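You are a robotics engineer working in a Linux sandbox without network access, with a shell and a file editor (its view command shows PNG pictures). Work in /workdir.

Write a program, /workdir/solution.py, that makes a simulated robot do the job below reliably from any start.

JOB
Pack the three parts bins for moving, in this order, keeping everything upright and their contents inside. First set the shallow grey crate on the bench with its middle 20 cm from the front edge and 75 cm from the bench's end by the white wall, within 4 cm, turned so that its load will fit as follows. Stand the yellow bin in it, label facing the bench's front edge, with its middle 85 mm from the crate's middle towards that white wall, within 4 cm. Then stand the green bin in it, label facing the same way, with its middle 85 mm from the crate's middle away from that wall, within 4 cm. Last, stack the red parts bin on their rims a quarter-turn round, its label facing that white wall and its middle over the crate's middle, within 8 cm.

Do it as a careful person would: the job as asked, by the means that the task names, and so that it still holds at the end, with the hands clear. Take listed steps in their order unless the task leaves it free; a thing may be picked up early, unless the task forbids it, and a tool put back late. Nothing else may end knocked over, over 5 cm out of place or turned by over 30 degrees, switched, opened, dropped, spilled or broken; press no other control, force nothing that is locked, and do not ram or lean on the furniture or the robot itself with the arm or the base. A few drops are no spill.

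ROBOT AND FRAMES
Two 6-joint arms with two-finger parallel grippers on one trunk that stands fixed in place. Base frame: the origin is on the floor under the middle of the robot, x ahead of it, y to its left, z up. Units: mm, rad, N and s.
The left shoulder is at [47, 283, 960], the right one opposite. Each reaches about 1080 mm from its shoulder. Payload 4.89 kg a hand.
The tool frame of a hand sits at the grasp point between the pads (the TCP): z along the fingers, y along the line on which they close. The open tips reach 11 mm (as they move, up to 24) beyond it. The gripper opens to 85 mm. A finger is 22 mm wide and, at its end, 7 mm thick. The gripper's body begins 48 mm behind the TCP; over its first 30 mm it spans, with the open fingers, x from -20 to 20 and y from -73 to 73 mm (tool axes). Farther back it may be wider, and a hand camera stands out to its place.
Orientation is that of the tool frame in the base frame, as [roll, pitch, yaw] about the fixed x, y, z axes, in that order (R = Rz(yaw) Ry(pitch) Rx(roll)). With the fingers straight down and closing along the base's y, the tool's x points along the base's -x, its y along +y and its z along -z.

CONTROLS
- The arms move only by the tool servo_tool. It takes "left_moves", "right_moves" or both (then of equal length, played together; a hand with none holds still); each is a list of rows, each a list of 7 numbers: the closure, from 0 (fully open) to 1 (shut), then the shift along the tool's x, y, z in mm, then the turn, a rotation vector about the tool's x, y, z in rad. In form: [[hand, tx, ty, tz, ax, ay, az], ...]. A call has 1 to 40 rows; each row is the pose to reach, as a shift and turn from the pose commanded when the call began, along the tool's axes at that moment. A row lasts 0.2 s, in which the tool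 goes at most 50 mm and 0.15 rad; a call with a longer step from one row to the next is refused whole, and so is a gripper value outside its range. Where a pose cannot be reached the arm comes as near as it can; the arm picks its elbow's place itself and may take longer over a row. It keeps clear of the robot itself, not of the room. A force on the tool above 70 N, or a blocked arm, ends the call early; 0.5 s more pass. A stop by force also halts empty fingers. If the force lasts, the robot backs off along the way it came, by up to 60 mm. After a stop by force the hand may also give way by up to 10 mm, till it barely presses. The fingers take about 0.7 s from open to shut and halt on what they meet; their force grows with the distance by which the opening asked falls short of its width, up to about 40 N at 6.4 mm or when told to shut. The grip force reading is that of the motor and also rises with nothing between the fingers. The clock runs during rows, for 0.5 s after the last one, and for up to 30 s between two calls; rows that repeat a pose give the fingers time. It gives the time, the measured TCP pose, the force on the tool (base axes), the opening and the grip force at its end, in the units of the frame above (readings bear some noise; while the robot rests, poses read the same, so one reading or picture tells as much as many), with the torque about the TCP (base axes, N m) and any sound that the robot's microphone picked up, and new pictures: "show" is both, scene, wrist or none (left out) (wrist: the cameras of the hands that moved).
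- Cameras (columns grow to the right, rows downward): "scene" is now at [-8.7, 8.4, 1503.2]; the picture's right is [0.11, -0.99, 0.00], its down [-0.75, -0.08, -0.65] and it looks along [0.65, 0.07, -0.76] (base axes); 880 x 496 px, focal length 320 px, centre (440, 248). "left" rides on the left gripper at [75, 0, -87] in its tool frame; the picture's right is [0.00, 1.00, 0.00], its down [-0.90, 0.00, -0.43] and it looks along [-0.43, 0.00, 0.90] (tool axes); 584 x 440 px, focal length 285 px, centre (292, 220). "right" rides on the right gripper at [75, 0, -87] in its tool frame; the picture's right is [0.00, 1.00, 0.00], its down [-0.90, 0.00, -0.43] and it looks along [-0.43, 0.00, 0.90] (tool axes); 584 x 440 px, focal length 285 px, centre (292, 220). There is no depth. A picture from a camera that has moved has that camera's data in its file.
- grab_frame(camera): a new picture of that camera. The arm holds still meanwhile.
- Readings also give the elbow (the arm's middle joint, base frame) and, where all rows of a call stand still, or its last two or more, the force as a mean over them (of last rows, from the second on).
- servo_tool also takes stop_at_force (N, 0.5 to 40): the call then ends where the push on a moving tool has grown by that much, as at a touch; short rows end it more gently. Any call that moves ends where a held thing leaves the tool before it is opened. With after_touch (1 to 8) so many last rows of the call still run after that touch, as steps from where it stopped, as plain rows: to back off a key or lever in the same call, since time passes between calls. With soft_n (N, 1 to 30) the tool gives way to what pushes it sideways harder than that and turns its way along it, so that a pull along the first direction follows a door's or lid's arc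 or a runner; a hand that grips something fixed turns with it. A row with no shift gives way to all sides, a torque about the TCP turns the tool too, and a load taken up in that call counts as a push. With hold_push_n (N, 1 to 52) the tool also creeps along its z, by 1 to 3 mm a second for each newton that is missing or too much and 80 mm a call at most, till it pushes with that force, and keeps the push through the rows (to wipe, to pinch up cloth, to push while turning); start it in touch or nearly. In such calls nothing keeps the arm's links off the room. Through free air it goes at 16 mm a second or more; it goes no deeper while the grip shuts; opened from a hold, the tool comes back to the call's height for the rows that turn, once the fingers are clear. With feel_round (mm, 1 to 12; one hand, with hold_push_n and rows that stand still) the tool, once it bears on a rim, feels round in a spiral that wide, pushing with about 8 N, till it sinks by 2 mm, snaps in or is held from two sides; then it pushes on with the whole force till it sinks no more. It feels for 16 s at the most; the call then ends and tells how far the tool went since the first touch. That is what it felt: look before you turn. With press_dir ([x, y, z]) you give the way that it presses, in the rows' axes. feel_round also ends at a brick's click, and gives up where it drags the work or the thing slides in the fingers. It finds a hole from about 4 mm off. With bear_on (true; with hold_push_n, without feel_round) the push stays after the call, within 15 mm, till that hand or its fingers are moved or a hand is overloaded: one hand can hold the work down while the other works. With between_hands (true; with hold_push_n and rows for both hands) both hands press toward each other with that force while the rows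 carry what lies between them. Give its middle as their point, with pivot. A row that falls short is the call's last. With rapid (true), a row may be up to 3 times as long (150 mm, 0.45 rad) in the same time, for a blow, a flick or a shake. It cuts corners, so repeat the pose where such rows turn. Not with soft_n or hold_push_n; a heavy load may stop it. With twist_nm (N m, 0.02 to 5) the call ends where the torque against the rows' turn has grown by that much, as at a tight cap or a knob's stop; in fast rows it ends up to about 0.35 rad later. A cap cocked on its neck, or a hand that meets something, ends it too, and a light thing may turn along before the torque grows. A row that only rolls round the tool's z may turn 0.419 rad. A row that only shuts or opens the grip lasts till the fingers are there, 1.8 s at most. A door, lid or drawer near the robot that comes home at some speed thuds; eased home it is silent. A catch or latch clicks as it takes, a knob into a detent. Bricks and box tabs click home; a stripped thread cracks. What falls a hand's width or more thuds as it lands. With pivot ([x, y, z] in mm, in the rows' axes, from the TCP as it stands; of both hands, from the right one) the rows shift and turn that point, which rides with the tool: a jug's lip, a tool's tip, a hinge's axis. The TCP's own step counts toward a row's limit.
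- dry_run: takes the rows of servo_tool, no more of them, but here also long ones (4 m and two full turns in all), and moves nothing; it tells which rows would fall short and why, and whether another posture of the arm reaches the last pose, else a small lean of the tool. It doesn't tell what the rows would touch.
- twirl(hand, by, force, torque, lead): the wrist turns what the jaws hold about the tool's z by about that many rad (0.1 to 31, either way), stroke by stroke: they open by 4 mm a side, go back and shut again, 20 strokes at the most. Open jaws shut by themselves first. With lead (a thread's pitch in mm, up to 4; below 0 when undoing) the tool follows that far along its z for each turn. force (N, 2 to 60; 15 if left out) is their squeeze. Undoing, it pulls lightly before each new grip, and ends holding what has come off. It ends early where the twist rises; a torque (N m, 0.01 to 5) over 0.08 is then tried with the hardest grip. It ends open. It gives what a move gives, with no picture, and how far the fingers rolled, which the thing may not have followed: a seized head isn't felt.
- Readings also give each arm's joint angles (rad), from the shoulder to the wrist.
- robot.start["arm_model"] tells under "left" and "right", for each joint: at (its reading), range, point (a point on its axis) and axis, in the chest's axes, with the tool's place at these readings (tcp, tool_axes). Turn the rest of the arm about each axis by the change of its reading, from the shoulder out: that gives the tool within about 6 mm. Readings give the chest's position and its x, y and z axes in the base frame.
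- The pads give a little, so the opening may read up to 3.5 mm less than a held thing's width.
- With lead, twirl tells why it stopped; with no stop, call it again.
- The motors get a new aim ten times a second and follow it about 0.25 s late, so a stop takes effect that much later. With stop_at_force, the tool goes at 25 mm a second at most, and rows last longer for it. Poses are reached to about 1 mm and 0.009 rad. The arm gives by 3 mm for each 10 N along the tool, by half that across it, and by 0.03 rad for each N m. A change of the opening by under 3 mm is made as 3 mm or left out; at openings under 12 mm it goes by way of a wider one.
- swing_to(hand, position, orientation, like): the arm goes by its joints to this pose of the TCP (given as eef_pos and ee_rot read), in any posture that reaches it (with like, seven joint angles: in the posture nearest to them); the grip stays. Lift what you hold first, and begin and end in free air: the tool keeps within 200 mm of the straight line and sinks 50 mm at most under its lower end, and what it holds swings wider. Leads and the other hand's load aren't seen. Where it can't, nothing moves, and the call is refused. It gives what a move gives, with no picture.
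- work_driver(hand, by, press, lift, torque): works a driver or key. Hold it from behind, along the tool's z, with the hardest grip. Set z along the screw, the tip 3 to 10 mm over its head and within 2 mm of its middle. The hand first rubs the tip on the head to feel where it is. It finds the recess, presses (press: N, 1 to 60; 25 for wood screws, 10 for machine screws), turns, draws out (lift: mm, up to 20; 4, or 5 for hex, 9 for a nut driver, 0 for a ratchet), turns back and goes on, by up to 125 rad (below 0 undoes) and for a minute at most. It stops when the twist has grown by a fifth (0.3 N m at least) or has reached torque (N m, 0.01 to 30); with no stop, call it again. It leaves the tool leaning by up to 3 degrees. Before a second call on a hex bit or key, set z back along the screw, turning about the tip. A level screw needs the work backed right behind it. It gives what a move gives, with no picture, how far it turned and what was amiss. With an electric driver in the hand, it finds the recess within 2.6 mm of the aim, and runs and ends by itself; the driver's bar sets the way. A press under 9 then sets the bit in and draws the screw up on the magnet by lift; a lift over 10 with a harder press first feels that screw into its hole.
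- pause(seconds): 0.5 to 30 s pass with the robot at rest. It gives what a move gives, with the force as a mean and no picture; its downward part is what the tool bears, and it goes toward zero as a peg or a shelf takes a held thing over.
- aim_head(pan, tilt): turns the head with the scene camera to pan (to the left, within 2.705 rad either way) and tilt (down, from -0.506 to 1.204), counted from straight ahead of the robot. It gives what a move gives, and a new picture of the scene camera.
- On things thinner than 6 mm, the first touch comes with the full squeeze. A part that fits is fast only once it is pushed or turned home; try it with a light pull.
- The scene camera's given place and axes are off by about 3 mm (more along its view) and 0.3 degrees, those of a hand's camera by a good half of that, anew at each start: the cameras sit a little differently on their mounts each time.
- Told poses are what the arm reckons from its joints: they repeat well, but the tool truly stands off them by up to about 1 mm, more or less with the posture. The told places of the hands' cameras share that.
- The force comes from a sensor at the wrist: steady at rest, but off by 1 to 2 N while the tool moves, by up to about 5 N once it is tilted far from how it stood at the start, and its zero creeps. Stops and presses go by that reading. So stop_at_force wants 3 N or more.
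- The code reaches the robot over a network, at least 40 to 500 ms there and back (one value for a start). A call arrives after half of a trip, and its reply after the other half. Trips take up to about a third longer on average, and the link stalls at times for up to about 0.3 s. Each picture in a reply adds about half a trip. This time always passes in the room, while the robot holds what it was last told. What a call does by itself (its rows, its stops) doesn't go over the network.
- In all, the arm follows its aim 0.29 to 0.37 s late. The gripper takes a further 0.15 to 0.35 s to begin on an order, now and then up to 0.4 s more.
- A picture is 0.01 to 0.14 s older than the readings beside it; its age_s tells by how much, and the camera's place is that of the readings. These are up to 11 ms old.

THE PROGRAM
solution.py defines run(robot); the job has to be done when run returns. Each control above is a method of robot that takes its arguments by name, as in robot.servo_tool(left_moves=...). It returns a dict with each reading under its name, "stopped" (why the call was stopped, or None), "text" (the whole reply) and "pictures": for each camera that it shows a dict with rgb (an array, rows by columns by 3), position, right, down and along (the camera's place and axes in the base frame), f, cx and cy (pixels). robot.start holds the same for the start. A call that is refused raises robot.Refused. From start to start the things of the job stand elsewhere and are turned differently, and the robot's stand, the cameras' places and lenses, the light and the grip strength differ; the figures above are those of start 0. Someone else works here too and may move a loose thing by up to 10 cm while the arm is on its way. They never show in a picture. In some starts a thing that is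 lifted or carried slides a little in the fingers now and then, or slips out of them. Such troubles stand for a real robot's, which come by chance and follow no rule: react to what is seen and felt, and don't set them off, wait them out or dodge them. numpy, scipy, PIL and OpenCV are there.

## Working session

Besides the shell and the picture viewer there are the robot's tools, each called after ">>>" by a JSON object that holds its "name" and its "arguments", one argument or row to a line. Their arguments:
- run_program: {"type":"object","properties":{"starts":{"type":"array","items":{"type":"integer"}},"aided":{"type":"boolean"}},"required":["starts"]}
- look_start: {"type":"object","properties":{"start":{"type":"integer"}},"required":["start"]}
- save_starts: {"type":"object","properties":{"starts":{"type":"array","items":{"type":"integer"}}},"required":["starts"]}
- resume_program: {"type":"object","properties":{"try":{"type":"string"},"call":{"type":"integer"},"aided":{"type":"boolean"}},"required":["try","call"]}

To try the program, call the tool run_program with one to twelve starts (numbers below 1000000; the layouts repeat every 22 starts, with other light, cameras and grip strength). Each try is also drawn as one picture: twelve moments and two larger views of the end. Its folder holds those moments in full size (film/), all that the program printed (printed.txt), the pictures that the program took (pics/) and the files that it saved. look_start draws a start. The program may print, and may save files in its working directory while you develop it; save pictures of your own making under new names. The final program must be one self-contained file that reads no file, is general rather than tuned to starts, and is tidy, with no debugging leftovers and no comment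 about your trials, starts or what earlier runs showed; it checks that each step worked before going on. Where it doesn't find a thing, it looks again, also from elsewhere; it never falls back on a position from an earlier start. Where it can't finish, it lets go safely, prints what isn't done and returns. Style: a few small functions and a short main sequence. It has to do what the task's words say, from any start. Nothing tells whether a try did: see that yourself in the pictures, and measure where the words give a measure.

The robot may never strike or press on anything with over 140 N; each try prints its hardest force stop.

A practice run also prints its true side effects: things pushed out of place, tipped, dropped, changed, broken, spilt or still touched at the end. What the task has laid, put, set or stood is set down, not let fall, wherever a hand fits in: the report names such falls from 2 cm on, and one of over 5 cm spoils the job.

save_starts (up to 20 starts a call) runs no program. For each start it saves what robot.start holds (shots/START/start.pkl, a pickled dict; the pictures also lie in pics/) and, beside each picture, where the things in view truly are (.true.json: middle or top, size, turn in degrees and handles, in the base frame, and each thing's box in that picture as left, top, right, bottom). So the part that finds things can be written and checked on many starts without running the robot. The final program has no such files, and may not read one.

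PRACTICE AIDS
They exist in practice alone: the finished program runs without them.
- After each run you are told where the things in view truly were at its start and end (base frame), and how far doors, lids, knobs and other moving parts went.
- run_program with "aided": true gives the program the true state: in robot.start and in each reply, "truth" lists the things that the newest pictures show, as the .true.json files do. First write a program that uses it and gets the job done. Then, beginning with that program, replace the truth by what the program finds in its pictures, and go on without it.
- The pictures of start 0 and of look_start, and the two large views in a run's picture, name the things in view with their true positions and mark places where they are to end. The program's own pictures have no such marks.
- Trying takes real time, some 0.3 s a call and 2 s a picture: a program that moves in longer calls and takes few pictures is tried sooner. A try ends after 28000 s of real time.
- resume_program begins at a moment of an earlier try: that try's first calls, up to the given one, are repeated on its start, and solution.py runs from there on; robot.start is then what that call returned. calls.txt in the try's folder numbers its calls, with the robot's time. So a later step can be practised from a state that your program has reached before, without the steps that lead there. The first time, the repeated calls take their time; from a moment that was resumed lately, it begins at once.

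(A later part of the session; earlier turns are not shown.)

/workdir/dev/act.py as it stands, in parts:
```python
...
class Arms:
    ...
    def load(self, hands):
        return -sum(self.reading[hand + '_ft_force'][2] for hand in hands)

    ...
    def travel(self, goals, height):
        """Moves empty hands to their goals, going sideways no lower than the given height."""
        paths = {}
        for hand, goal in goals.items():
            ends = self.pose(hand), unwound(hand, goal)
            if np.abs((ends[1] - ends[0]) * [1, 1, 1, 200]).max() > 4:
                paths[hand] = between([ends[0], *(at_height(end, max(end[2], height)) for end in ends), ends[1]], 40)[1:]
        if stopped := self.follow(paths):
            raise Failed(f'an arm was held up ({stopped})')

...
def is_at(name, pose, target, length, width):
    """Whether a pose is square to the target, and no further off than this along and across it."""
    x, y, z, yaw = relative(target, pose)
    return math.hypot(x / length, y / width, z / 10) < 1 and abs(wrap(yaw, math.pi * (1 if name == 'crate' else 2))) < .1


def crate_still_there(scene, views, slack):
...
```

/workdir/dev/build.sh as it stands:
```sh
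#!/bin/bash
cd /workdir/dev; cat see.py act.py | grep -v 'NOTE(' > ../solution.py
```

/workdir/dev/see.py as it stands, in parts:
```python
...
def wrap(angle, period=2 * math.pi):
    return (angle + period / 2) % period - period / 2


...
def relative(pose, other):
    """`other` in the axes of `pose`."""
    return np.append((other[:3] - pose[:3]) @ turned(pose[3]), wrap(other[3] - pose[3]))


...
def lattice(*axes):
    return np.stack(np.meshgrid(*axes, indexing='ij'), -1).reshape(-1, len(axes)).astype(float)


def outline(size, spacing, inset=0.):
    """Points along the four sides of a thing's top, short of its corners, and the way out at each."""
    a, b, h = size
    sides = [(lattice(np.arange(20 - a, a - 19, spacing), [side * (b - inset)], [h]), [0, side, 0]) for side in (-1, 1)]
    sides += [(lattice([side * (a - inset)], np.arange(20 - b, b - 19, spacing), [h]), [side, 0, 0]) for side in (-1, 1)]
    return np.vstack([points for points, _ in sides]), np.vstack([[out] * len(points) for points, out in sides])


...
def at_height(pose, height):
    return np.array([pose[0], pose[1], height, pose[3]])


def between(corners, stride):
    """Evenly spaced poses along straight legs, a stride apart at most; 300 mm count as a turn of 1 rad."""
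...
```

```bash
cd /workdir/dev
python - <<'E'
def rep(a,b):
    global s
    assert s.count(a)==1,(s.count(a),a)
    s=s.replace(a,b)
s=open('see.py').read()
rep('''    sides = [(lattice(np.arange(20 - a, a - 19, spacing), [side * (b - inset)], [h]), [0, side, 0]) for side in (-1, 1)]
    sides += [(lattice([side * (a - inset)], np.arange(20 - b, b - 19, spacing), [h]), [side, 0, 0]) for side in (-1, 1)]
''','''    xs, ys = np.arange(20 - a, a - 19, spacing), np.arange(20 - b, b - 19, spacing)
    sides = [(lattice(xs, [side * (b - inset)], [h]), [0, side, 0]) for side in (-1, 1)]
    sides += [(lattice([side * (a - inset)], ys, [h]), [side, 0, 0]) for side in (-1, 1)]
''')
open('see.py','w').write(s)
s=open('act.py').read()
rep('''                paths[hand] = between([ends[0], *(at_height(end, max(end[2], height)) for end in ends), ends[1]], 40)[1:]
''','''                aloft = [at_height(end, max(end[2], height)) for end in ends]
                paths[hand] = between([ends[0], *aloft, ends[1]], 40)[1:]
''')
rep('''    x, y, z, yaw = relative(target, pose)
    return math.hypot(x / length, y / width, z / 10) < 1 and abs(wrap(yaw, math.pi * (1 if name == 'crate' else 2))) < .1
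''','''    x, y, z, yaw = relative(target, pose)
    askew = wrap(yaw, math.pi) if name == 'crate' else yaw
    return math.hypot(x / length, y / width, z / 10) < 1 and abs(askew) < .1
''')
open('act.py','w').write(s)
E
./build.sh; cd ..; awk 'length>120{print FILENAME": "FNR": "length}' solution.py
python - <<'E'
import ast,collections
src=open('/workdir/solution.py').read(); t=ast.parse(src)
used=collections.Counter(n.id for n in ast.walk(t) if isinstance(n,ast.Name) and isinstance(n.ctx,ast.Load))
used.update(n.attr for n in ast.walk(t) if isinstance(n,ast.Attribute))
for n in ast.walk(t):
    if isinstance(n,(ast.FunctionDef,ast.ClassDef)) and not used[n.name]: print('unused def',n.name)
    if isinstance(n,(ast.Import,ast.ImportFrom)):
        for a in n.names:
            if not used[a.asname or a.name]: print('unused import',a.name)
    if isinstance(n,ast.FunctionDef):
        L={m.id for m in ast.walk(n) if isinstance(m,ast.Name) and isinstance(m.ctx,ast.Load)}
        S={m.id for m in ast.walk(n) if isinstance(m,ast.Name) and isinstance(m.ctx,ast.Store)}|{a.arg for a in n.args.args}
        if S-L-{'_'}: print(n.name,'unused',S-L)
for n in t.body:
    if isinstance(n,ast.Assign):
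        for m in ast.walk(n.targets[0]):
            if isinstance(m,ast.Name) and not used[m.id]: print('unused const',m.id)
E
sed -n '/- looking/,$p' solution.py
```

```text
unused def run
unused def __init__
# ---------------------------------------------------------------- looking

def safe_height(scene):
    return max(top_of(name, scene[name]) for name in PLACES) + 45


def bin_sights(scene, colour, views):
    return [(view, bin_evidence(view, colour, scene['bench'])) for view in views]


def find(scene, name, views):
    if name == 'crate':
        return find_crate(views, 1.3)
    heights = [BENCH_Z, BENCH_Z + PLACES['red'][2]] if name == 'red' else [BENCH_Z]
    pose = find_bin(bin_sights(scene, name, views), heights)
    if pose is not None and pose[2] == BENCH_Z and distance(scene['crate'], CRATE, pose) < 0:
        pose[2] += CRATE_FLOOR
    return pose


def survey(arms):
    """The poses of the bench, the crate and the bins, from more and more viewpoints till all are found."""
    views, scene = [], {}
    for shift, pan in ((0, 0), (-180, -.5), (180, .5), (-90, -.8)):
        arms.travel({hand: pose + [0, shift, 0, 0] for hand, pose in PARKED.items()}, 1150)
        arms.robot.aim_head(pan=pan, tilt=HEAD_TILT)
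        views += arms.views(PARKED)
        edge = find_edge([view for view in views if view['opening'] is not None])
        for name in ('bench', *PLACES):
            if edge is not None and name not in scene:
                pose = find_corner(views, edge) if name == 'bench' else find(scene, name, views)
                if pose is None:
                    break
                scene[name] = pose
        if len(scene) > len(PLACES):
            if pan:
                arms.robot.aim_head(pan=0, tilt=HEAD_TILT)
            return scene
    raise Failed('the bench, the crate and the three bins were not all found')


def look_at(arms, scene, name):
    """Finds a thing anew from above, trying other viewpoints if need be."""
    hand, other = ('left', 'right') if scene[name][1] > 0 else ('right', 'left')
    arms.travel({other: PARKED[other]}, safe_height(scene))
    for x, y in ((0, 0), (-90, 70), (-90, -70), (-180, 0)):
        viewpoint = np.array([scene[name][0] + x - 90 * (name == 'crate'), scene[name][1] + y, 1250, 0])
        viewpoint[1] = max(viewpoint[1], scene['bench'][1] + 130)
        while spare_reach(hand, viewpoint) < 15:
            viewpoint[:2] += .02 * (SHOULDERS[hand] - viewpoint[:3])[:2]
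        arms.travel({hand: viewpoint}, safe_height(scene))
        arms.jaws(SHOULDERS, 85)
        if (pose := find(scene, name, arms.views([hand]))) is not None:
            scene[name] = pose
            if name == 'crate':
                scene.update({colour: goal_of(scene, colour) for colour in HUES if is_packed(scene[colour])})
            return
    raise Failed(f'the {title(name)} is not to be seen standing upright')


def is_at(name, pose, target, length, width):
    """Whether a pose is square to the target, and no further off than this along and across it."""
    x, y, z, yaw = relative(target, pose)
    askew = wrap(yaw, math.pi) if name == 'crate' else yaw
    return math.hypot(x / length, y / width, z / 10) < 1 and abs(askew) < .1


def crate_still_there(scene, views, slack):
    pose = find_crate(views, .7)
    return pose is not None and is_at('crate', pose, scene['crate'], slack, slack)


def still_there(scene, name, views):
    """Whether the hands' cameras see a thing right below them, where it stood at the last look."""
    if name == 'crate':
        return crate_still_there(scene, views, 15)
    fit = functools.partial(agreement, bin_sights(scene, name, views))
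    score, pose = climb(fit, scene[name], [8, 8, 0, .04], 3)
    return score > 1500 and is_at(name, pose, scene[name], 22, 9)


def slide(scene, colour, view, pose):
    """How far a bin that should hang at this pose has slid along the wall by which it is held."""
    sights = bin_sights(scene, colour, [view])
    _, shift = climb(lambda shift: agreement(sights, compose(pose, shift)), np.zeros(4), [8, 0, 8, 0], 3)
    return compose(pose, shift * [abs(shift[0]) > 15, 0, 0, 0]) - pose


# ---------------------------------------------------------------- handling

def stage(tools, index):
    return {hand: way[index] for hand, way in tools.items()}


def pick_up(arms, scene, name, tools, by_feel):
    """Comes down astride the wall, grips it and lifts a little; tells whether the thing hangs in the hands."""
    clear, hover = safe_height(scene), top_of(name, scene[name]) + 45
    arms.travel({hand: PARKED[hand] for hand in SHOULDERS if hand not in tools}, clear)
    arms.travel({hand: at_height(way[0], hover) for hand, way in tools.items()}, clear)
    arms.jaws(tools, OPENINGS[kind(name)][0])
    if not (by_feel or still_there(scene, name, arms.views(tools))) or arms.go(stage(tools, 0), stop_at_force=8):
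        return False
    empty, wall = arms.load(tools), CRATE_RIM if name == 'crate' else BIN_WALL
    arms.jaws(tools, 0)
    return (all(-2 < arms.reading[hand + '_gripper_width'] - wall < 4 for hand in tools)
            and not arms.go(stage(tools, 1), 9) and arms.load(tools) - empty > LIGHTEST[kind(name)])


def lower(arms, targets):
    """Takes the load over its place and down till it bears; tells whether it got all the way down."""
    targets = {hand: targets[hand] for hand in arms.holding()}
    if arms.go({hand: at_height(pose, arms.pose(hand)[2]) for hand, pose in targets.items()}):
        targets = {hand: at_height(arms.pose(hand), targets[hand][2]) for hand in arms.holding()}
    floors = {hand: pose - [0, 0, 8, 0] for hand, pose in targets.items()}
    arms.go(floors, stop_at_force=9)
    for hand in arms.holding():     # a load that hangs askew comes down with one side first
        if arms.load([hand]) > 3 and arms.pose(hand)[2] > targets[hand][2] + 6:
            arms.go({hand: floors[hand]}, stop_at_force=9)
    return all(arms.pose(hand)[2] < targets[hand][2] + 45 for hand in arms.holding())


def carry(arms, scene, name, path, tools, by_feel):
    """Carries the lifted thing to its place and sets it down; tells whether it got there."""
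    if arms.follow({hand: way[2:-1] for hand, way in tools.items()}):
        return False
    if name == 'crate':
        return lower(arms, stage(tools, -1))
    shift = 0
    if not by_feel:
        views = arms.views(tools)
        if not crate_still_there(scene, views, 25):
            return False
        shift = slide(scene, name, views[0], path[-2])
    if lower(arms, {hand: way[-1] - shift for hand, way in tools.items()}):
        return True
    arms.go(stage(tools, -2))
    return False


def let_go(arms, opening, height):
    """Opens any shut fingers a little and draws the hands up to this height."""
    arms.jaws([hand for hand in SHOULDERS if arms.closure[hand] == 1], opening)
    arms.go({hand: at_height(arms.pose(hand), height) for hand in SHOULDERS if arms.pose(hand)[2] < height - 4}, 15)


def move(arms, scene, name, by_feel):
    """One try at taking a thing to its place.  If that fails, a bin goes back and the crate straight down."""
    path, tools = plan(scene, name)
    if pick_up(arms, scene, name, tools, by_feel) and carry(arms, scene, name, path, tools, by_feel):
        scene[name] = path[-1]
    elif name == 'crate':
        lower(arms, {hand: at_height(arms.pose(hand), way[0, 2]) for hand, way in tools.items()})
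    else:
        lower(arms, stage(tools, 0))
    let_go(arms, OPENINGS[kind(name)][1], top_of(name, scene[name]) + 35)


def put(arms, scene, name, slack=18):
    """Moves a thing till it is seen standing in its place, and the crate still in its own.

    Close-up pictures show little and can raise a false alarm, so every third try does without them.
    """
    for tries in range(TRIES + 1):
        look_at(arms, scene, name)
        if is_at(name, scene[name], goal_of(scene, name), slack, slack):
            return
        if tries < TRIES:
            move(arms, scene, name, by_feel=tries % 3 == 2)
            if name != 'crate':
                put(arms, scene, 'crate', slack=25)
    raise Failed(f'the {title(name)} did not get to its place in {TRIES} tries')


def give_up(arms):
    """Sets down whatever is held, straight below, and lets go of it."""
    lower(arms, {hand: at_height(arms.pose(hand), BENCH_Z + 85) for hand in SHOULDERS})
    let_go(arms, OPENINGS['crate'][1], min(arms.pose(hand)[2] for hand in SHOULDERS) + 65)


def run(robot):
    arms, to_do = Arms(robot), list(PLACES)
    try:
        scene = survey(arms)
        for name in PLACES:
            put(arms, scene, name)
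            to_do.remove(name)
        arms.travel(PARKED, safe_height(scene))
    except (Failed, robot.Refused) as trouble:
        print(f'Not done: {", ".join(map(title, to_do)) or "parking the arms"}; {trouble}.')
        give_up(arms)
```

>>> {"name": "run_program", "arguments": {
  "starts": [107,108,109,110,111,112,113,114,115,116,117,118]
}}

```text
start 107: the program ran to its end; ended at 235 s after 109 calls; force stops 0; side effects: none; picture: runs/014_start107/film.png
truly, at the start (base frame, mm): shallow crate middle [715.0, 230.0, 911.0], turned -90.0 degrees; finishing end top [800.0, 100.0, 850.0], turned -90.0 degrees; parts bin middle [640.0, -300.0, 912.0], turned -90.0 degrees; parts bin middle [617.0, 687.0, 912.0], turned 67.0 degrees; parts bin middle [632.0, -521.0, 912.0], turned 14.0 degrees
truly, at the end (base frame, mm): shallow crate middle [695.0, 48.0, 911.0], turned 0.0 degrees; finishing end top [800.0, 100.0, 850.0], turned -90.0 degrees; parts bin middle [686.0, -36.0, 917.0], turned -90.0 degrees; parts bin middle [688.0, 134.0, 917.0], turned -90.0 degrees; parts bin middle [741.0, 49.0, 1042.0], turned 0.0 degrees
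truly, parts that move: top drawer unit drawer slides from 0 (shut) to 375 (open) mm: 0 at the start, 0 to 0 on the way, 0 at the end; blow gun trigger turns from 0 (shut) to 12 (open) degrees: -0 at the start, -0 to -0 on the way, -0 at the end

start 108: the program ran to its end; ended at 222 s after 113 calls; force stops 0; side effects: none; picture: runs/014_start108/film.png
truly, at the start (base frame, mm): shallow crate middle [765.0, 180.0, 911.0], turned -90.0 degrees; finishing end top [850.0, 50.0, 850.0], turned -90.0 degrees; parts bin middle [690.0, -350.0, 912.0], turned -90.0 degrees; parts bin middle [683.0, 625.0, 912.0], turned 18.0 degrees; parts bin middle [662.0, -611.0, 912.0], turned 116.0 degrees; bolt middle [624.0, -358.0, 863.0], turned -82.0 degrees
truly, at the end (base frame, mm): shallow crate middle [746.0, -3.0, 911.0], turned 0.0 degrees; finishing end top [850.0, 50.0, 850.0], turned -90.0 degrees; parts bin middle [741.0, -89.0, 917.0], turned -90.0 degrees; parts bin middle [741.0, 82.0, 917.0], turned -90.0 degrees; parts bin middle [797.0, 0.0, 1042.0], turned 0.0 degrees
truly, parts that move: top drawer unit drawer slides from 0 (shut) to 375 (open) mm: 0 at the start, 0 to 0 on the way, 0 at the end; second drawer unit drawer slides from 0 (shut) to 375 (open) mm: 0 at the start, 0 to 0 on the way, 0 at the end; blow gun trigger turns from 0 (shut) to 12 (open) degrees: -0 at the start, -0 to -0 on the way, -0 at the end

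start 109: the program ran to its end; ended at 192 s after 115 calls; force stops 0; side effects: none; picture: runs/014_start109/film.png
truly, at the start (base frame, mm): shallow crate middle [715.0, 230.0, 911.0], turned -90.0 degrees; finishing end top [800.0, 100.0, 850.0], turned -90.0 degrees; parts bin middle [640.0, -300.0, 912.0], turned -90.0 degrees; parts bin middle [628.0, 643.0, 912.0], turned -92.0 degrees; parts bin middle [600.0, -573.0, 912.0], turned -64.0 degrees; bolt middle [574.0, -308.0, 863.0], turned -82.0 degrees; bolt middle [640.0, -300.0, 863.0], turned -90.0 degrees
truly, at the end (base frame, mm): shallow crate middle [698.0, 44.0, 911.0], turned 0.0 degrees; finishing end top [800.0, 100.0, 850.0], turned -90.0 degrees; parts bin middle [695.0, -42.0, 917.0], turned -90.0 degrees; parts bin middle [691.0, 129.0, 917.0], turned -90.0 degrees; parts bin middle [748.0, 46.0, 1042.0], turned 0.0 degrees
truly, parts that move: top drawer unit drawer slides from 0 (shut) to 375 (open) mm: 0 at the start, 0 to 0 on the way, 0 at the end; blow gun trigger turns from 0 (shut) to 12 (open) degrees: -0 at the start, -0 to -0 on the way, -0 at the end

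start 110: the program ran to its end; ended at 200 s after 108 calls; force stops 0; side effects: none; picture: runs/014_start110/film.png
truly, at the start (base frame, mm): shallow crate middle [715.0, 230.0, 911.0], turned -90.0 degrees; finishing end top [800.0, 100.0, 850.0], turned -90.0 degrees; parts bin middle [640.0, -300.0, 912.0], turned -90.0 degrees; parts bin middle [604.0, 581.0, 912.0], turned -28.0 degrees; parts bin middle [643.0, -504.0, 912.0], turned -81.0 degrees; eye bolt middle [580.0, 519.0, 858.0], turned -20.0 degrees; eye bolt middle [604.0, 581.0, 858.0], turned -28.0 degrees; eye bolt middle [628.0, 643.0, 858.0], turned -36.0 degrees
truly, at the end (base frame, mm): shallow crate middle [699.0, 43.0, 911.0], turned 0.0 degrees; finishing end top [800.0, 100.0, 850.0], turned -90.0 degrees; parts bin middle [694.0, -44.0, 917.0], turned -90.0 degrees; parts bin middle [693.0, 128.0, 917.0], turned -90.0 degrees; parts bin middle [749.0, 40.0, 1042.0], turned -1.0 degrees
truly, parts that move: top drawer unit drawer slides from 0 (shut) to 375 (open) mm: 0 at the start, 0 to 0 on the way, 0 at the end

start 111: the program ran to its end; ended at 220 s after 111 calls; force stops 0; side effects: none; picture: runs/014_start111/film.png
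truly, at the start (base frame, mm): shallow crate middle [765.0, 180.0, 911.0], turned -90.0 degrees; finishing end top [850.0, 50.0, 850.0], turned -90.0 degrees; parts bin middle [665.0, -330.0, 912.0], turned 107.0 degrees; parts bin middle [693.0, 439.0, 912.0], turned 91.0 degrees; parts bin middle [712.0, -609.0, 912.0], turned -19.0 degrees; eye bolt middle [693.0, 439.0, 858.0], turned 91.0 degrees
truly, at the end (base frame, mm): shallow crate middle [745.0, -1.0, 911.0], turned 0.0 degrees; finishing end top [850.0, 50.0, 850.0], turned -90.0 degrees; parts bin middle [743.0, -89.0, 917.0], turned -90.0 degrees; parts bin middle [744.0, 82.0, 917.0], turned -90.0 degrees; parts bin middle [796.0, -3.0, 1042.0], turned -1.0 degrees
truly, parts that move: top drawer unit drawer slides from 0 (shut) to 375 (open) mm: 0 at the start, 0 to 0 on the way, 0 at the end; blow gun trigger turns from 0 (shut) to 12 (open) degrees: -0 at the start, -0 to -0 on the way, -0 at the end

start 112: the program ran to its end; ended at 199 s after 109 calls; force stops 0; side effects: none; picture: runs/014_start112/film.png
truly, at the start (base frame, mm): shallow crate middle [765.0, 230.0, 911.0], turned -90.0 degrees; finishing end top [850.0, 100.0, 850.0], turned -90.0 degrees; parts bin middle [690.0, -300.0, 912.0], turned -90.0 degrees; parts bin middle [680.0, 679.0, 912.0], turned -76.0 degrees; parts bin middle [711.0, -519.0, 912.0], turned 168.0 degrees
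truly, at the end (base frame, mm): shallow crate middle [746.0, 51.0, 911.0], turned 0.0 degrees; finishing end top [850.0, 100.0, 850.0], turned -90.0 degrees; parts bin middle [743.0, -35.0, 917.0], turned -90.0 degrees; parts bin middle [737.0, 136.0, 917.0], turned -90.0 degrees; parts bin middle [797.0, 49.0, 1042.0], turned 0.0 degrees
truly, parts that move: top drawer unit drawer slides from 0 (shut) to 375 (open) mm: 0 at the start, 0 to 0 on the way, 0 at the end; blow gun trigger turns from 0 (shut) to 12 (open) degrees: -0 at the start, -0 to -0 on the way, -0 at the end

start 113: the program ran to its end; ended at 248 s after 109 calls; force stops 0; side effects: none; picture: runs/014_start113/film.png
truly, at the start (base frame, mm): shallow crate middle [715.0, 230.0, 911.0], turned -90.0 degrees; finishing end top [800.0, 100.0, 850.0], turned -90.0 degrees; parts bin middle [640.0, -300.0, 912.0], turned -90.0 degrees; parts bin middle [617.0, 604.0, 912.0], turned 60.0 degrees; parts bin middle [637.0, -476.0, 912.0], turned -83.0 degrees; bolt middle [574.0, -308.0, 863.0], turned -82.0 degrees; bolt middle [640.0, -300.0, 863.0], turned -90.0 degrees
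truly, at the end (base frame, mm): shallow crate middle [699.0, 48.0, 911.0], turned 0.0 degrees; finishing end top [800.0, 100.0, 850.0], turned -90.0 degrees; parts bin middle [693.0, -38.0, 917.0], turned -90.0 degrees; parts bin middle [698.0, 131.0, 917.0], turned -90.0 degrees; parts bin middle [749.0, 43.0, 1042.0], turned 1.0 degrees
truly, parts that move: top drawer unit drawer slides from 0 (shut) to 375 (open) mm: 0 at the start, 0 to 0 on the way, 0 at the end

start 114: the program ran to its end; ended at 205 s after 111 calls; force stops 0; side effects: none; picture: runs/014_start114/film.png
truly, at the start (base frame, mm): shallow crate middle [715.0, 180.0, 911.0], turned -90.0 degrees; finishing end top [800.0, 50.0, 850.0], turned -90.0 degrees; parts bin middle [640.0, -350.0, 912.0], turned -90.0 degrees; parts bin middle [683.0, 472.0, 912.0], turned -3.0 degrees; parts bin middle [608.0, -607.0, 912.0], turned 80.0 degrees
truly, at the end (base frame, mm): shallow crate middle [694.0, 10.0, 911.0], turned 0.0 degrees; finishing end top [800.0, 50.0, 850.0], turned -90.0 degrees; parts bin middle [688.0, -73.0, 917.0], turned -90.0 degrees; parts bin middle [686.0, 96.0, 917.0], turned -90.0 degrees; parts bin middle [743.0, 12.0, 1042.0], turned 0.0 degrees
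truly, parts that move: top drawer unit drawer slides from 0 (shut) to 375 (open) mm: 0 at the start, 0 to 0 on the way, 0 at the end; second drawer unit drawer slides from 0 (shut) to 375 (open) mm: 0 at the start, 0 to 0 on the way, 0 at the end

start 115: the program ran to its end; ended at 187 s after 109 calls; force stops 0; side effects: none; picture: runs/014_start115/film.png
truly, at the start (base frame, mm): shallow crate middle [765.0, 230.0, 911.0], turned -90.0 degrees; finishing end top [850.0, 100.0, 850.0], turned -90.0 degrees; parts bin middle [671.0, -281.0, 912.0], turned -91.0 degrees; parts bin middle [671.0, 575.0, 912.0], turned -72.0 degrees; parts bin middle [663.0, -576.0, 912.0], turned 142.0 degrees; bolt middle [605.0, -287.0, 863.0], turned -83.0 degrees; bolt middle [671.0, -281.0, 863.0], turned -91.0 degrees
truly, at the end (base frame, mm): shallow crate middle [744.0, 50.0, 911.0], turned 0.0 degrees; finishing end top [850.0, 100.0, 850.0], turned -90.0 degrees; parts bin middle [740.0, -35.0, 917.0], turned -90.0 degrees; parts bin middle [734.0, 140.0, 917.0], turned -90.0 degrees; parts bin middle [795.0, 51.0, 1042.0], turned 0.0 degrees
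truly, parts that move: top drawer unit drawer slides from 0 (shut) to 375 (open) mm: 0 at the start, 0 to 0 on the way, 0 at the end; blow gun trigger turns from 0 (shut) to 12 (open) degrees: -0 at the start, -0 to -0 on the way, -0 at the end

start 116: the program ran to its end; ended at 279 s after 130 calls; force stops 0; side effects: none; picture: runs/014_start116/film.png
truly, at the start (base frame, mm): shallow crate middle [665.0, 230.0, 911.0], turned -90.0 degrees; finishing end top [750.0, 100.0, 850.0], turned -90.0 degrees; parts bin middle [590.0, -300.0, 912.0], turned -90.0 degrees; parts bin middle [625.0, 666.0, 912.0], turned -11.0 degrees; parts bin middle [548.0, -569.0, 912.0], turned 60.0 degrees
truly, at the end (base frame, mm): shallow crate middle [648.0, 41.0, 911.0], turned 0.0 degrees; finishing end top [750.0, 100.0, 850.0], turned -90.0 degrees; parts bin middle [644.0, -44.0, 917.0], turned -90.0 degrees; parts bin middle [644.0, 124.0, 917.0], turned -91.0 degrees; parts bin middle [700.0, 47.0, 1042.0], turned 0.0 degrees
truly, parts that move: top drawer unit drawer slides from 0 (shut) to 375 (open) mm: 0 at the start, 0 to 0 on the way, 0 at the end; blow gun trigger turns from 0 (shut) to 12 (open) degrees: -0 at the start, -0 to -0 on the way, -0 at the end

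start 117: the program ran to its end; ended at 195 s after 108 calls; force stops 0; side effects: none; picture: runs/014_start117/film.png
truly, at the start (base frame, mm): shallow crate middle [665.0, 230.0, 911.0], turned -90.0 degrees; finishing end top [750.0, 100.0, 850.0], turned -90.0 degrees; parts bin middle [590.0, -300.0, 912.0], turned -90.0 degrees; parts bin middle [566.0, 624.0, 912.0], turned -67.0 degrees; parts bin middle [540.0, -547.0, 912.0], turned 6.0 degrees
truly, at the end (base frame, mm): shallow crate middle [646.0, 49.0, 911.0], turned 1.0 degrees; finishing end top [750.0, 100.0, 850.0], turned -90.0 degrees; parts bin middle [639.0, -35.0, 917.0], turned -89.0 degrees; parts bin middle [637.0, 136.0, 917.0], turned -89.0 degrees; parts bin middle [696.0, 48.0, 1042.0], turned 1.0 degrees
truly, parts that move: top drawer unit drawer slides from 0 (shut) to 375 (open) mm: 0 at the start, 0 to 0 on the way, 0 at the end; blow gun trigger turns from 0 (shut) to 12 (open) degrees: -0 at the start, -0 to -0 on the way, -0 at the end

start 118: the program ran to its end; ended at 198 s after 106 calls; force stops 0; side effects: none; picture: runs/014_start118/film.png
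truly, at the start (base frame, mm): shallow crate middle [665.0, 180.0, 911.0], turned -90.0 degrees; finishing end top [750.0, 50.0, 850.0], turned -90.0 degrees; parts bin middle [590.0, -350.0, 912.0], turned -90.0 degrees; parts bin middle [567.0, 579.0, 912.0], turned -123.0 degrees; parts bin middle [548.0, -575.0, 912.0], turned -42.0 degrees; bolt middle [524.0, -358.0, 863.0], turned -82.0 degrees; bolt middle [590.0, -350.0, 863.0], turned -90.0 degrees; bolt middle [656.0, -342.0, 863.0], turned -98.0 degrees
truly, at the end (base frame, mm): shallow crate middle [647.0, -8.0, 911.0], turned 0.0 degrees; finishing end top [750.0, 50.0, 850.0], turned -90.0 degrees; parts bin middle [641.0, -93.0, 917.0], turned -90.0 degrees; parts bin middle [640.0, 75.0, 917.0], turned -90.0 degrees; parts bin middle [695.0, -11.0, 1042.0], turned 0.0 degrees
truly, parts that move: top drawer unit drawer slides from 0 (shut) to 375 (open) mm: 0 at the start, 0 to 0 on the way, 0 at the end; blow gun trigger turns from 0 (shut) to 12 (open) degrees: -0 at the start, -0 to -0 on the way, -0 at the end
```

View /workdir/runs/014_start116/film.png

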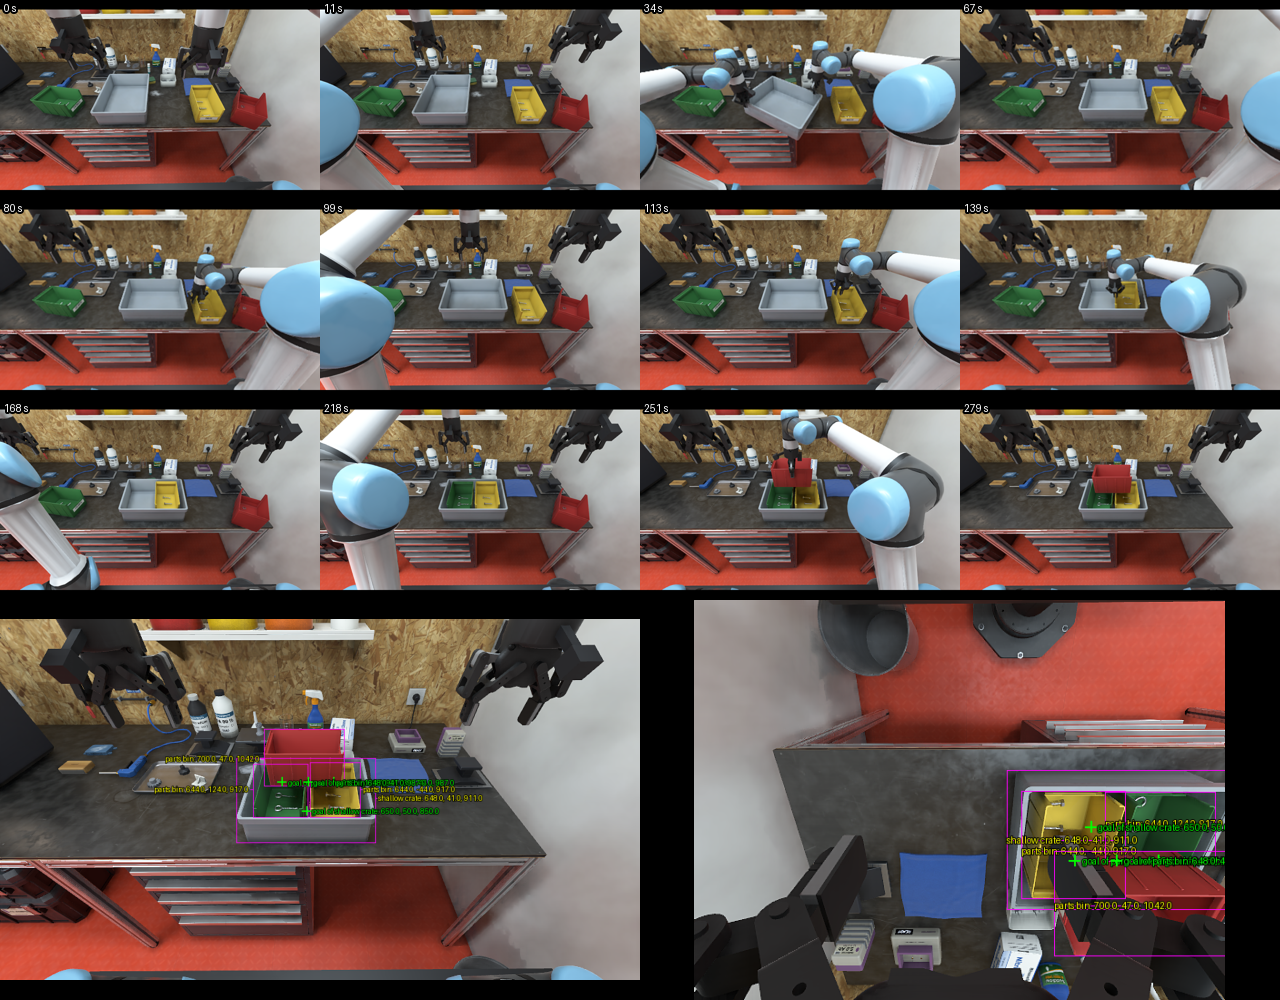

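```bash
cd /workdir; cat runs/014_*/printed.txt | head; cat > dev/seq.py <<'E'
import sys,glob,json,os
for s in sys.argv[1:]:
    d=sorted(glob.glob(f'/workdir/runs/*_start{s}'))[-1]; out=[]
    for f in sorted(glob.glob(d+'/pics/*.json')):
        if 'scene' in f or '/000_' in f: continue
        p=json.load(open(f))['position']; out.append('%s%s(%.0f,%.0f,%.0f)'%(os.path.basename(f)[:3],os.path.basename(f)[4],*p))
    print(s,*out)
E
python dev/seq.py 116
```

```text
116 004l(305,281,1417) 005r(305,-280,1417) 009l(502,230,1337) 014l(744,381,1104) 015r(443,77,1104) 037l(482,45,1337) 042r(516,-304,1337) 047r(521,-230,1107) 063l(485,41,1337) 068r(516,-304,1337) 073r(520,-234,1107) 081r(574,30,1209) 092l(486,41,1337) 096r(570,-45,1338) 100l(554,669,1337) 104l(542,613,1108) 112l(576,200,1226) 121l(486,40,1337) 124l(571,126,1337) 128r(481,-576,1336) 132r(448,-598,1108) 140r(628,120,1214) 150l(485,41,1338) 153l(586,63,1337)
```

>>> {"name": "run_program", "arguments": {
  "starts": [1001,2503,7777,12345,40404,98765,123457,314159,500003,654321,777778,999983]
}}

```text
start 1001: the program ran to its end; ended at 192 s after 108 calls; force stops 0; side effects: none; picture: runs/015_start1001/film.png
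truly, at the start (base frame, mm): shallow crate middle [715.0, 230.0, 911.0], turned -90.0 degrees; finishing end top [800.0, 100.0, 850.0], turned -90.0 degrees; parts bin middle [640.0, -300.0, 912.0], turned -90.0 degrees; parts bin middle [632.0, 568.0, 912.0], turned -2.0 degrees; parts bin middle [610.0, -541.0, 912.0], turned -45.0 degrees; bolt middle [574.0, -308.0, 863.0], turned -82.0 degrees; bolt middle [640.0, -300.0, 863.0], turned -90.0 degrees
truly, at the end (base frame, mm): shallow crate middle [695.0, 46.0, 911.0], turned 0.0 degrees; finishing end top [800.0, 100.0, 850.0], turned -90.0 degrees; parts bin middle [687.0, -41.0, 917.0], turned -90.0 degrees; parts bin middle [688.0, 131.0, 917.0], turned -90.0 degrees; parts bin middle [742.0, 46.0, 1042.0], turned 1.0 degrees
truly, parts that move: top drawer unit drawer slides from 0 (shut) to 375 (open) mm: 0 at the start, 0 to 0 on the way, 0 at the end; alcohol spray bottle trigger turns from 0 (shut) to 20 (open) degrees: -0 at the start, -0 to -0 on the way, -0 at the end

start 2503: the program ran to its end; ended at 185 s after 108 calls; force stops 0; side effects: none; picture: runs/015_start2503/film.png
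truly, at the start (base frame, mm): shallow crate middle [715.0, 230.0, 911.0], turned -90.0 degrees; finishing end top [800.0, 100.0, 850.0], turned -90.0 degrees; parts bin middle [640.0, -300.0, 912.0], turned -90.0 degrees; parts bin middle [618.0, 560.0, 912.0], turned -120.0 degrees; parts bin middle [595.0, -588.0, 912.0], turned 41.0 degrees
truly, at the end (base frame, mm): shallow crate middle [696.0, 44.0, 911.0], turned 0.0 degrees; finishing end top [800.0, 100.0, 850.0], turned -90.0 degrees; parts bin middle [691.0, -41.0, 917.0], turned -89.0 degrees; parts bin middle [689.0, 130.0, 917.0], turned -90.0 degrees; parts bin middle [746.0, 46.0, 1042.0], turned 0.0 degrees
truly, parts that move: top drawer unit drawer slides from 0 (shut) to 375 (open) mm: 0 at the start, 0 to 0 on the way, 0 at the end; blow gun trigger turns from 0 (shut) to 12 (open) degrees: -0 at the start, -0 to -0 on the way, -0 at the end

start 7777: the program ran to its end; ended at 204 s after 109 calls; force stops 0; side effects: none; picture: runs/015_start7777/film.png
truly, at the start (base frame, mm): shallow crate middle [715.0, 230.0, 911.0], turned -90.0 degrees; finishing end top [800.0, 100.0, 850.0], turned -90.0 degrees; parts bin middle [640.0, -300.0, 912.0], turned -90.0 degrees; parts bin middle [632.0, 568.0, 912.0], turned -2.0 degrees; parts bin middle [610.0, -541.0, 912.0], turned -45.0 degrees; bolt middle [574.0, -308.0, 863.0], turned -82.0 degrees; bolt middle [640.0, -300.0, 863.0], turned -90.0 degrees
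truly, at the end (base frame, mm): shallow crate middle [697.0, 40.0, 911.0], turned 0.0 degrees; finishing end top [800.0, 100.0, 850.0], turned -90.0 degrees; parts bin middle [692.0, -37.0, 917.0], turned -89.0 degrees; parts bin middle [686.0, 131.0, 917.0], turned -89.0 degrees; parts bin middle [745.0, 47.0, 1042.0], turned 0.0 degrees
truly, parts that move: top drawer unit drawer slides from 0 (shut) to 375 (open) mm: 0 at the start, 0 to 0 on the way, 0 at the end

start 12345: the program ran to its end; ended at 219 s after 129 calls; force stops 0; side effects: none; picture: runs/015_start12345/film.png
truly, at the start (base frame, mm): shallow crate middle [715.0, 230.0, 911.0], turned -90.0 degrees; finishing end top [800.0, 100.0, 850.0], turned -90.0 degrees; parts bin middle [640.0, -300.0, 912.0], turned -90.0 degrees; parts bin middle [617.0, 604.0, 912.0], turned 60.0 degrees; parts bin middle [637.0, -476.0, 912.0], turned -83.0 degrees
truly, at the end (base frame, mm): shallow crate middle [696.0, 47.0, 911.0], turned 0.0 degrees; finishing end top [800.0, 100.0, 850.0], turned -90.0 degrees; parts bin middle [688.0, -39.0, 917.0], turned -90.0 degrees; parts bin middle [688.0, 133.0, 917.0], turned -90.0 degrees; parts bin middle [743.0, 43.0, 1042.0], turned 0.0 degrees
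truly, parts that move: top drawer unit drawer slides from 0 (shut) to 375 (open) mm: 0 at the start, 0 to 0 on the way, 0 at the end

start 40404: the program ran to its end; ended at 215 s after 112 calls; force stops 0; side effects: none; picture: runs/015_start40404/film.png
truly, at the start (base frame, mm): shallow crate middle [765.0, 180.0, 911.0], turned -90.0 degrees; finishing end top [850.0, 50.0, 850.0], turned -90.0 degrees; parts bin middle [664.0, -341.0, 912.0], turned 72.0 degrees; parts bin middle [646.0, 580.0, 912.0], turned -106.0 degrees; parts bin middle [639.0, -603.0, 912.0], turned 14.0 degrees
truly, at the end (base frame, mm): shallow crate middle [747.0, 2.0, 911.0], turned 0.0 degrees; finishing end top [850.0, 50.0, 850.0], turned -90.0 degrees; parts bin middle [742.0, -83.0, 917.0], turned -90.0 degrees; parts bin middle [743.0, 89.0, 917.0], turned -90.0 degrees; parts bin middle [797.0, 5.0, 1042.0], turned 0.0 degrees
truly, parts that move: top drawer unit drawer slides from 0 (shut) to 375 (open) mm: 0 at the start, 0 to 0 on the way, 0 at the end; second drawer unit drawer slides from 0 (shut) to 375 (open) mm: 0 at the start, 0 to 0 on the way, 0 at the end; blow gun trigger turns from 0 (shut) to 12 (open) degrees: -0 at the start, -0 to -0 on the way, -0 at the end

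start 98765: the program ran to its end; ended at 211 s after 108 calls; force stops 0; side effects: none; picture: runs/015_start98765/film.png
truly, at the start (base frame, mm): shallow crate middle [665.0, 230.0, 911.0], turned -90.0 degrees; finishing end top [750.0, 100.0, 850.0], turned -90.0 degrees; parts bin middle [590.0, -300.0, 912.0], turned -90.0 degrees; parts bin middle [566.0, 624.0, 912.0], turned -67.0 degrees; parts bin middle [540.0, -547.0, 912.0], turned 6.0 degrees
truly, at the end (base frame, mm): shallow crate middle [645.0, 45.0, 911.0], turned 0.0 degrees; finishing end top [750.0, 100.0, 850.0], turned -90.0 degrees; parts bin middle [640.0, -39.0, 917.0], turned -90.0 degrees; parts bin middle [638.0, 131.0, 917.0], turned -90.0 degrees; parts bin middle [696.0, 48.0, 1042.0], turned 0.0 degrees
truly, parts that move: top drawer unit drawer slides from 0 (shut) to 375 (open) mm: 0 at the start, 0 to 0 on the way, 0 at the end; blow gun trigger turns from 0 (shut) to 12 (open) degrees: -0 at the start, -0 to -0 on the way, -0 at the end

start 123457: the program ran to its end; ended at 126 s after 74 calls; force stops 0; side effects: none; picture: runs/015_start123457/film.png
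truly, at the start (base frame, mm): shallow crate middle [715.0, 230.0, 911.0], turned -90.0 degrees; finishing end top [800.0, 100.0, 850.0], turned -90.0 degrees; parts bin middle [640.0, -300.0, 912.0], turned -90.0 degrees; parts bin middle [616.0, 576.0, 912.0], turned -80.0 degrees; parts bin middle [602.0, -581.0, 912.0], turned -36.0 degrees; bolt middle [574.0, -308.0, 863.0], turned -82.0 degrees; bolt middle [640.0, -300.0, 863.0], turned -90.0 degrees
truly, at the end (base frame, mm): shallow crate middle [715.0, 230.0, 911.0], turned -90.0 degrees; finishing end top [800.0, 100.0, 850.0], turned -90.0 degrees; parts bin middle [640.0, -300.0, 912.0], turned -90.0 degrees; parts bin middle [616.0, 576.0, 912.0], turned -80.0 degrees; parts bin middle [602.0, -581.0, 912.0], turned -36.0 degrees
truly, parts that move: top drawer unit drawer slides from 0 (shut) to 375 (open) mm: 0 at the start, 0 to 0 on the way, 0 at the end
Not done: crate, yellow bin, green bin, red bin; the crate did not get to its place in 6 tries.

start 314159: the program ran to its end; ended at 305 s after 140 calls; force stops 0; side effects: none; picture: runs/015_start314159/film.png
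truly, at the start (base frame, mm): shallow crate middle [715.0, 230.0, 911.0], turned -90.0 degrees; finishing end top [800.0, 100.0, 850.0], turned -90.0 degrees; parts bin middle [640.0, -300.0, 912.0], turned -90.0 degrees; parts bin middle [628.0, 643.0, 912.0], turned -92.0 degrees; parts bin middle [600.0, -573.0, 912.0], turned -64.0 degrees
truly, at the end (base frame, mm): shallow crate middle [696.0, 45.0, 911.0], turned 0.0 degrees; finishing end top [800.0, 100.0, 850.0], turned -90.0 degrees; parts bin middle [686.0, -41.0, 917.0], turned -90.0 degrees; parts bin middle [688.0, 131.0, 917.0], turned -90.0 degrees; parts bin middle [743.0, 43.0, 1042.0], turned 0.0 degrees
truly, parts that move: top drawer unit drawer slides from 0 (shut) to 375 (open) mm: 0 at the start, 0 to 0 on the way, 0 at the end; blow gun trigger turns from 0 (shut) to 12 (open) degrees: -0 at the start, -0 to -0 on the way, -0 at the end

start 500003: the program ran to its end; ended at 206 s after 109 calls; force stops 0; side effects: none; picture: runs/015_start500003/film.png
truly, at the start (base frame, mm): shallow crate middle [765.0, 180.0, 911.0], turned -90.0 degrees; finishing end top [850.0, 50.0, 850.0], turned -90.0 degrees; parts bin middle [690.0, -350.0, 912.0], turned -90.0 degrees; parts bin middle [710.0, 498.0, 912.0], turned 169.0 degrees; parts bin middle [677.0, -562.0, 912.0], turned -94.0 degrees
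truly, at the end (base frame, mm): shallow crate middle [747.0, 2.0, 911.0], turned 0.0 degrees; finishing end top [850.0, 50.0, 850.0], turned -90.0 degrees; parts bin middle [745.0, -82.0, 917.0], turned -90.0 degrees; parts bin middle [744.0, 89.0, 917.0], turned -90.0 degrees; parts bin middle [797.0, 4.0, 1042.0], turned 0.0 degrees
truly, parts that move: top drawer unit drawer slides from 0 (shut) to 375 (open) mm: 0 at the start, 0 to 0 on the way, 0 at the end; blow gun trigger turns from 0 (shut) to 12 (open) degrees: -0 at the start, -0 to -0 on the way, -0 at the end; second drawer unit drawer slides from 0 (shut) to 375 (open) mm: 0 at the start, 0 to 0 on the way, 0 at the end

start 654321: the program ran to its end; ended at 195 s after 109 calls; force stops 0; side effects: none; picture: runs/015_start654321/film.png
truly, at the start (base frame, mm): shallow crate middle [715.0, 230.0, 911.0], turned -90.0 degrees; finishing end top [800.0, 100.0, 850.0], turned -90.0 degrees; parts bin middle [640.0, -300.0, 912.0], turned -90.0 degrees; parts bin middle [617.0, 687.0, 912.0], turned 67.0 degrees; parts bin middle [632.0, -521.0, 912.0], turned 14.0 degrees; bolt middle [574.0, -308.0, 863.0], turned -82.0 degrees; bolt middle [640.0, -300.0, 863.0], turned -90.0 degrees; bolt middle [706.0, -292.0, 863.0], turned -98.0 degrees
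truly, at the end (base frame, mm): shallow crate middle [698.0, 43.0, 911.0], turned 0.0 degrees; finishing end top [800.0, 100.0, 850.0], turned -90.0 degrees; parts bin middle [695.0, -40.0, 917.0], turned -90.0 degrees; parts bin middle [699.0, 129.0, 917.0], turned -90.0 degrees; parts bin middle [749.0, 45.0, 1042.0], turned 1.0 degrees
truly, parts that move: top drawer unit drawer slides from 0 (shut) to 375 (open) mm: 0 at the start, 0 to 0 on the way, 0 at the end; blow gun trigger turns from 0 (shut) to 12 (open) degrees: -0 at the start, -0 to -0 on the way, -0 at the end

start 777778: the program ran to its end; ended at 238 s after 131 calls; force stops 0; side effects: none; picture: runs/015_start777778/film.png
truly, at the start (base frame, mm): shallow crate middle [765.0, 180.0, 911.0], turned -90.0 degrees; finishing end top [850.0, 50.0, 850.0], turned -90.0 degrees; parts bin middle [664.0, -341.0, 912.0], turned 72.0 degrees; parts bin middle [646.0, 580.0, 912.0], turned -106.0 degrees; parts bin middle [639.0, -603.0, 912.0], turned 14.0 degrees; bolt middle [664.0, -341.0, 863.0], turned 72.0 degrees
truly, at the end (base frame, mm): shallow crate middle [745.0, 4.0, 911.0], turned 0.0 degrees; finishing end top [850.0, 50.0, 850.0], turned -90.0 degrees; parts bin middle [748.0, -83.0, 917.0], turned -90.0 degrees; parts bin middle [740.0, 89.0, 917.0], turned -91.0 degrees; parts bin middle [798.0, 8.0, 1042.0], turned -1.0 degrees
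truly, parts that move: top drawer unit drawer slides from 0 (shut) to 375 (open) mm: 0 at the start, 0 to 0 on the way, 0 at the end; blow gun trigger turns from 0 (shut) to 12 (open) degrees: -0 at the start, -0 to -0 on the way, -0 at the end

start 999983: the program ran to its end; ended at 211 s after 108 calls; force stops 0; side effects: none; picture: runs/015_start999983/film.png
truly, at the start (base frame, mm): shallow crate middle [715.0, 230.0, 911.0], turned -90.0 degrees; finishing end top [800.0, 100.0, 850.0], turned -90.0 degrees; parts bin middle [640.0, -300.0, 912.0], turned -90.0 degrees; parts bin middle [618.0, 560.0, 912.0], turned -120.0 degrees; parts bin middle [595.0, -588.0, 912.0], turned 41.0 degrees
truly, at the end (base frame, mm): shallow crate middle [696.0, 41.0, 911.0], turned 1.0 degrees; finishing end top [800.0, 100.0, 850.0], turned -90.0 degrees; parts bin middle [690.0, -45.0, 917.0], turned -89.0 degrees; parts bin middle [688.0, 123.0, 917.0], turned -89.0 degrees; parts bin middle [746.0, 43.0, 1042.0], turned 1.0 degrees
truly, parts that move: top drawer unit drawer slides from 0 (shut) to 375 (open) mm: 0 at the start, 0 to 0 on the way, 0 at the end; blow gun trigger turns from 0 (shut) to 12 (open) degrees: -0 at the start, -0 to -0 on the way, -0 at the end
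```

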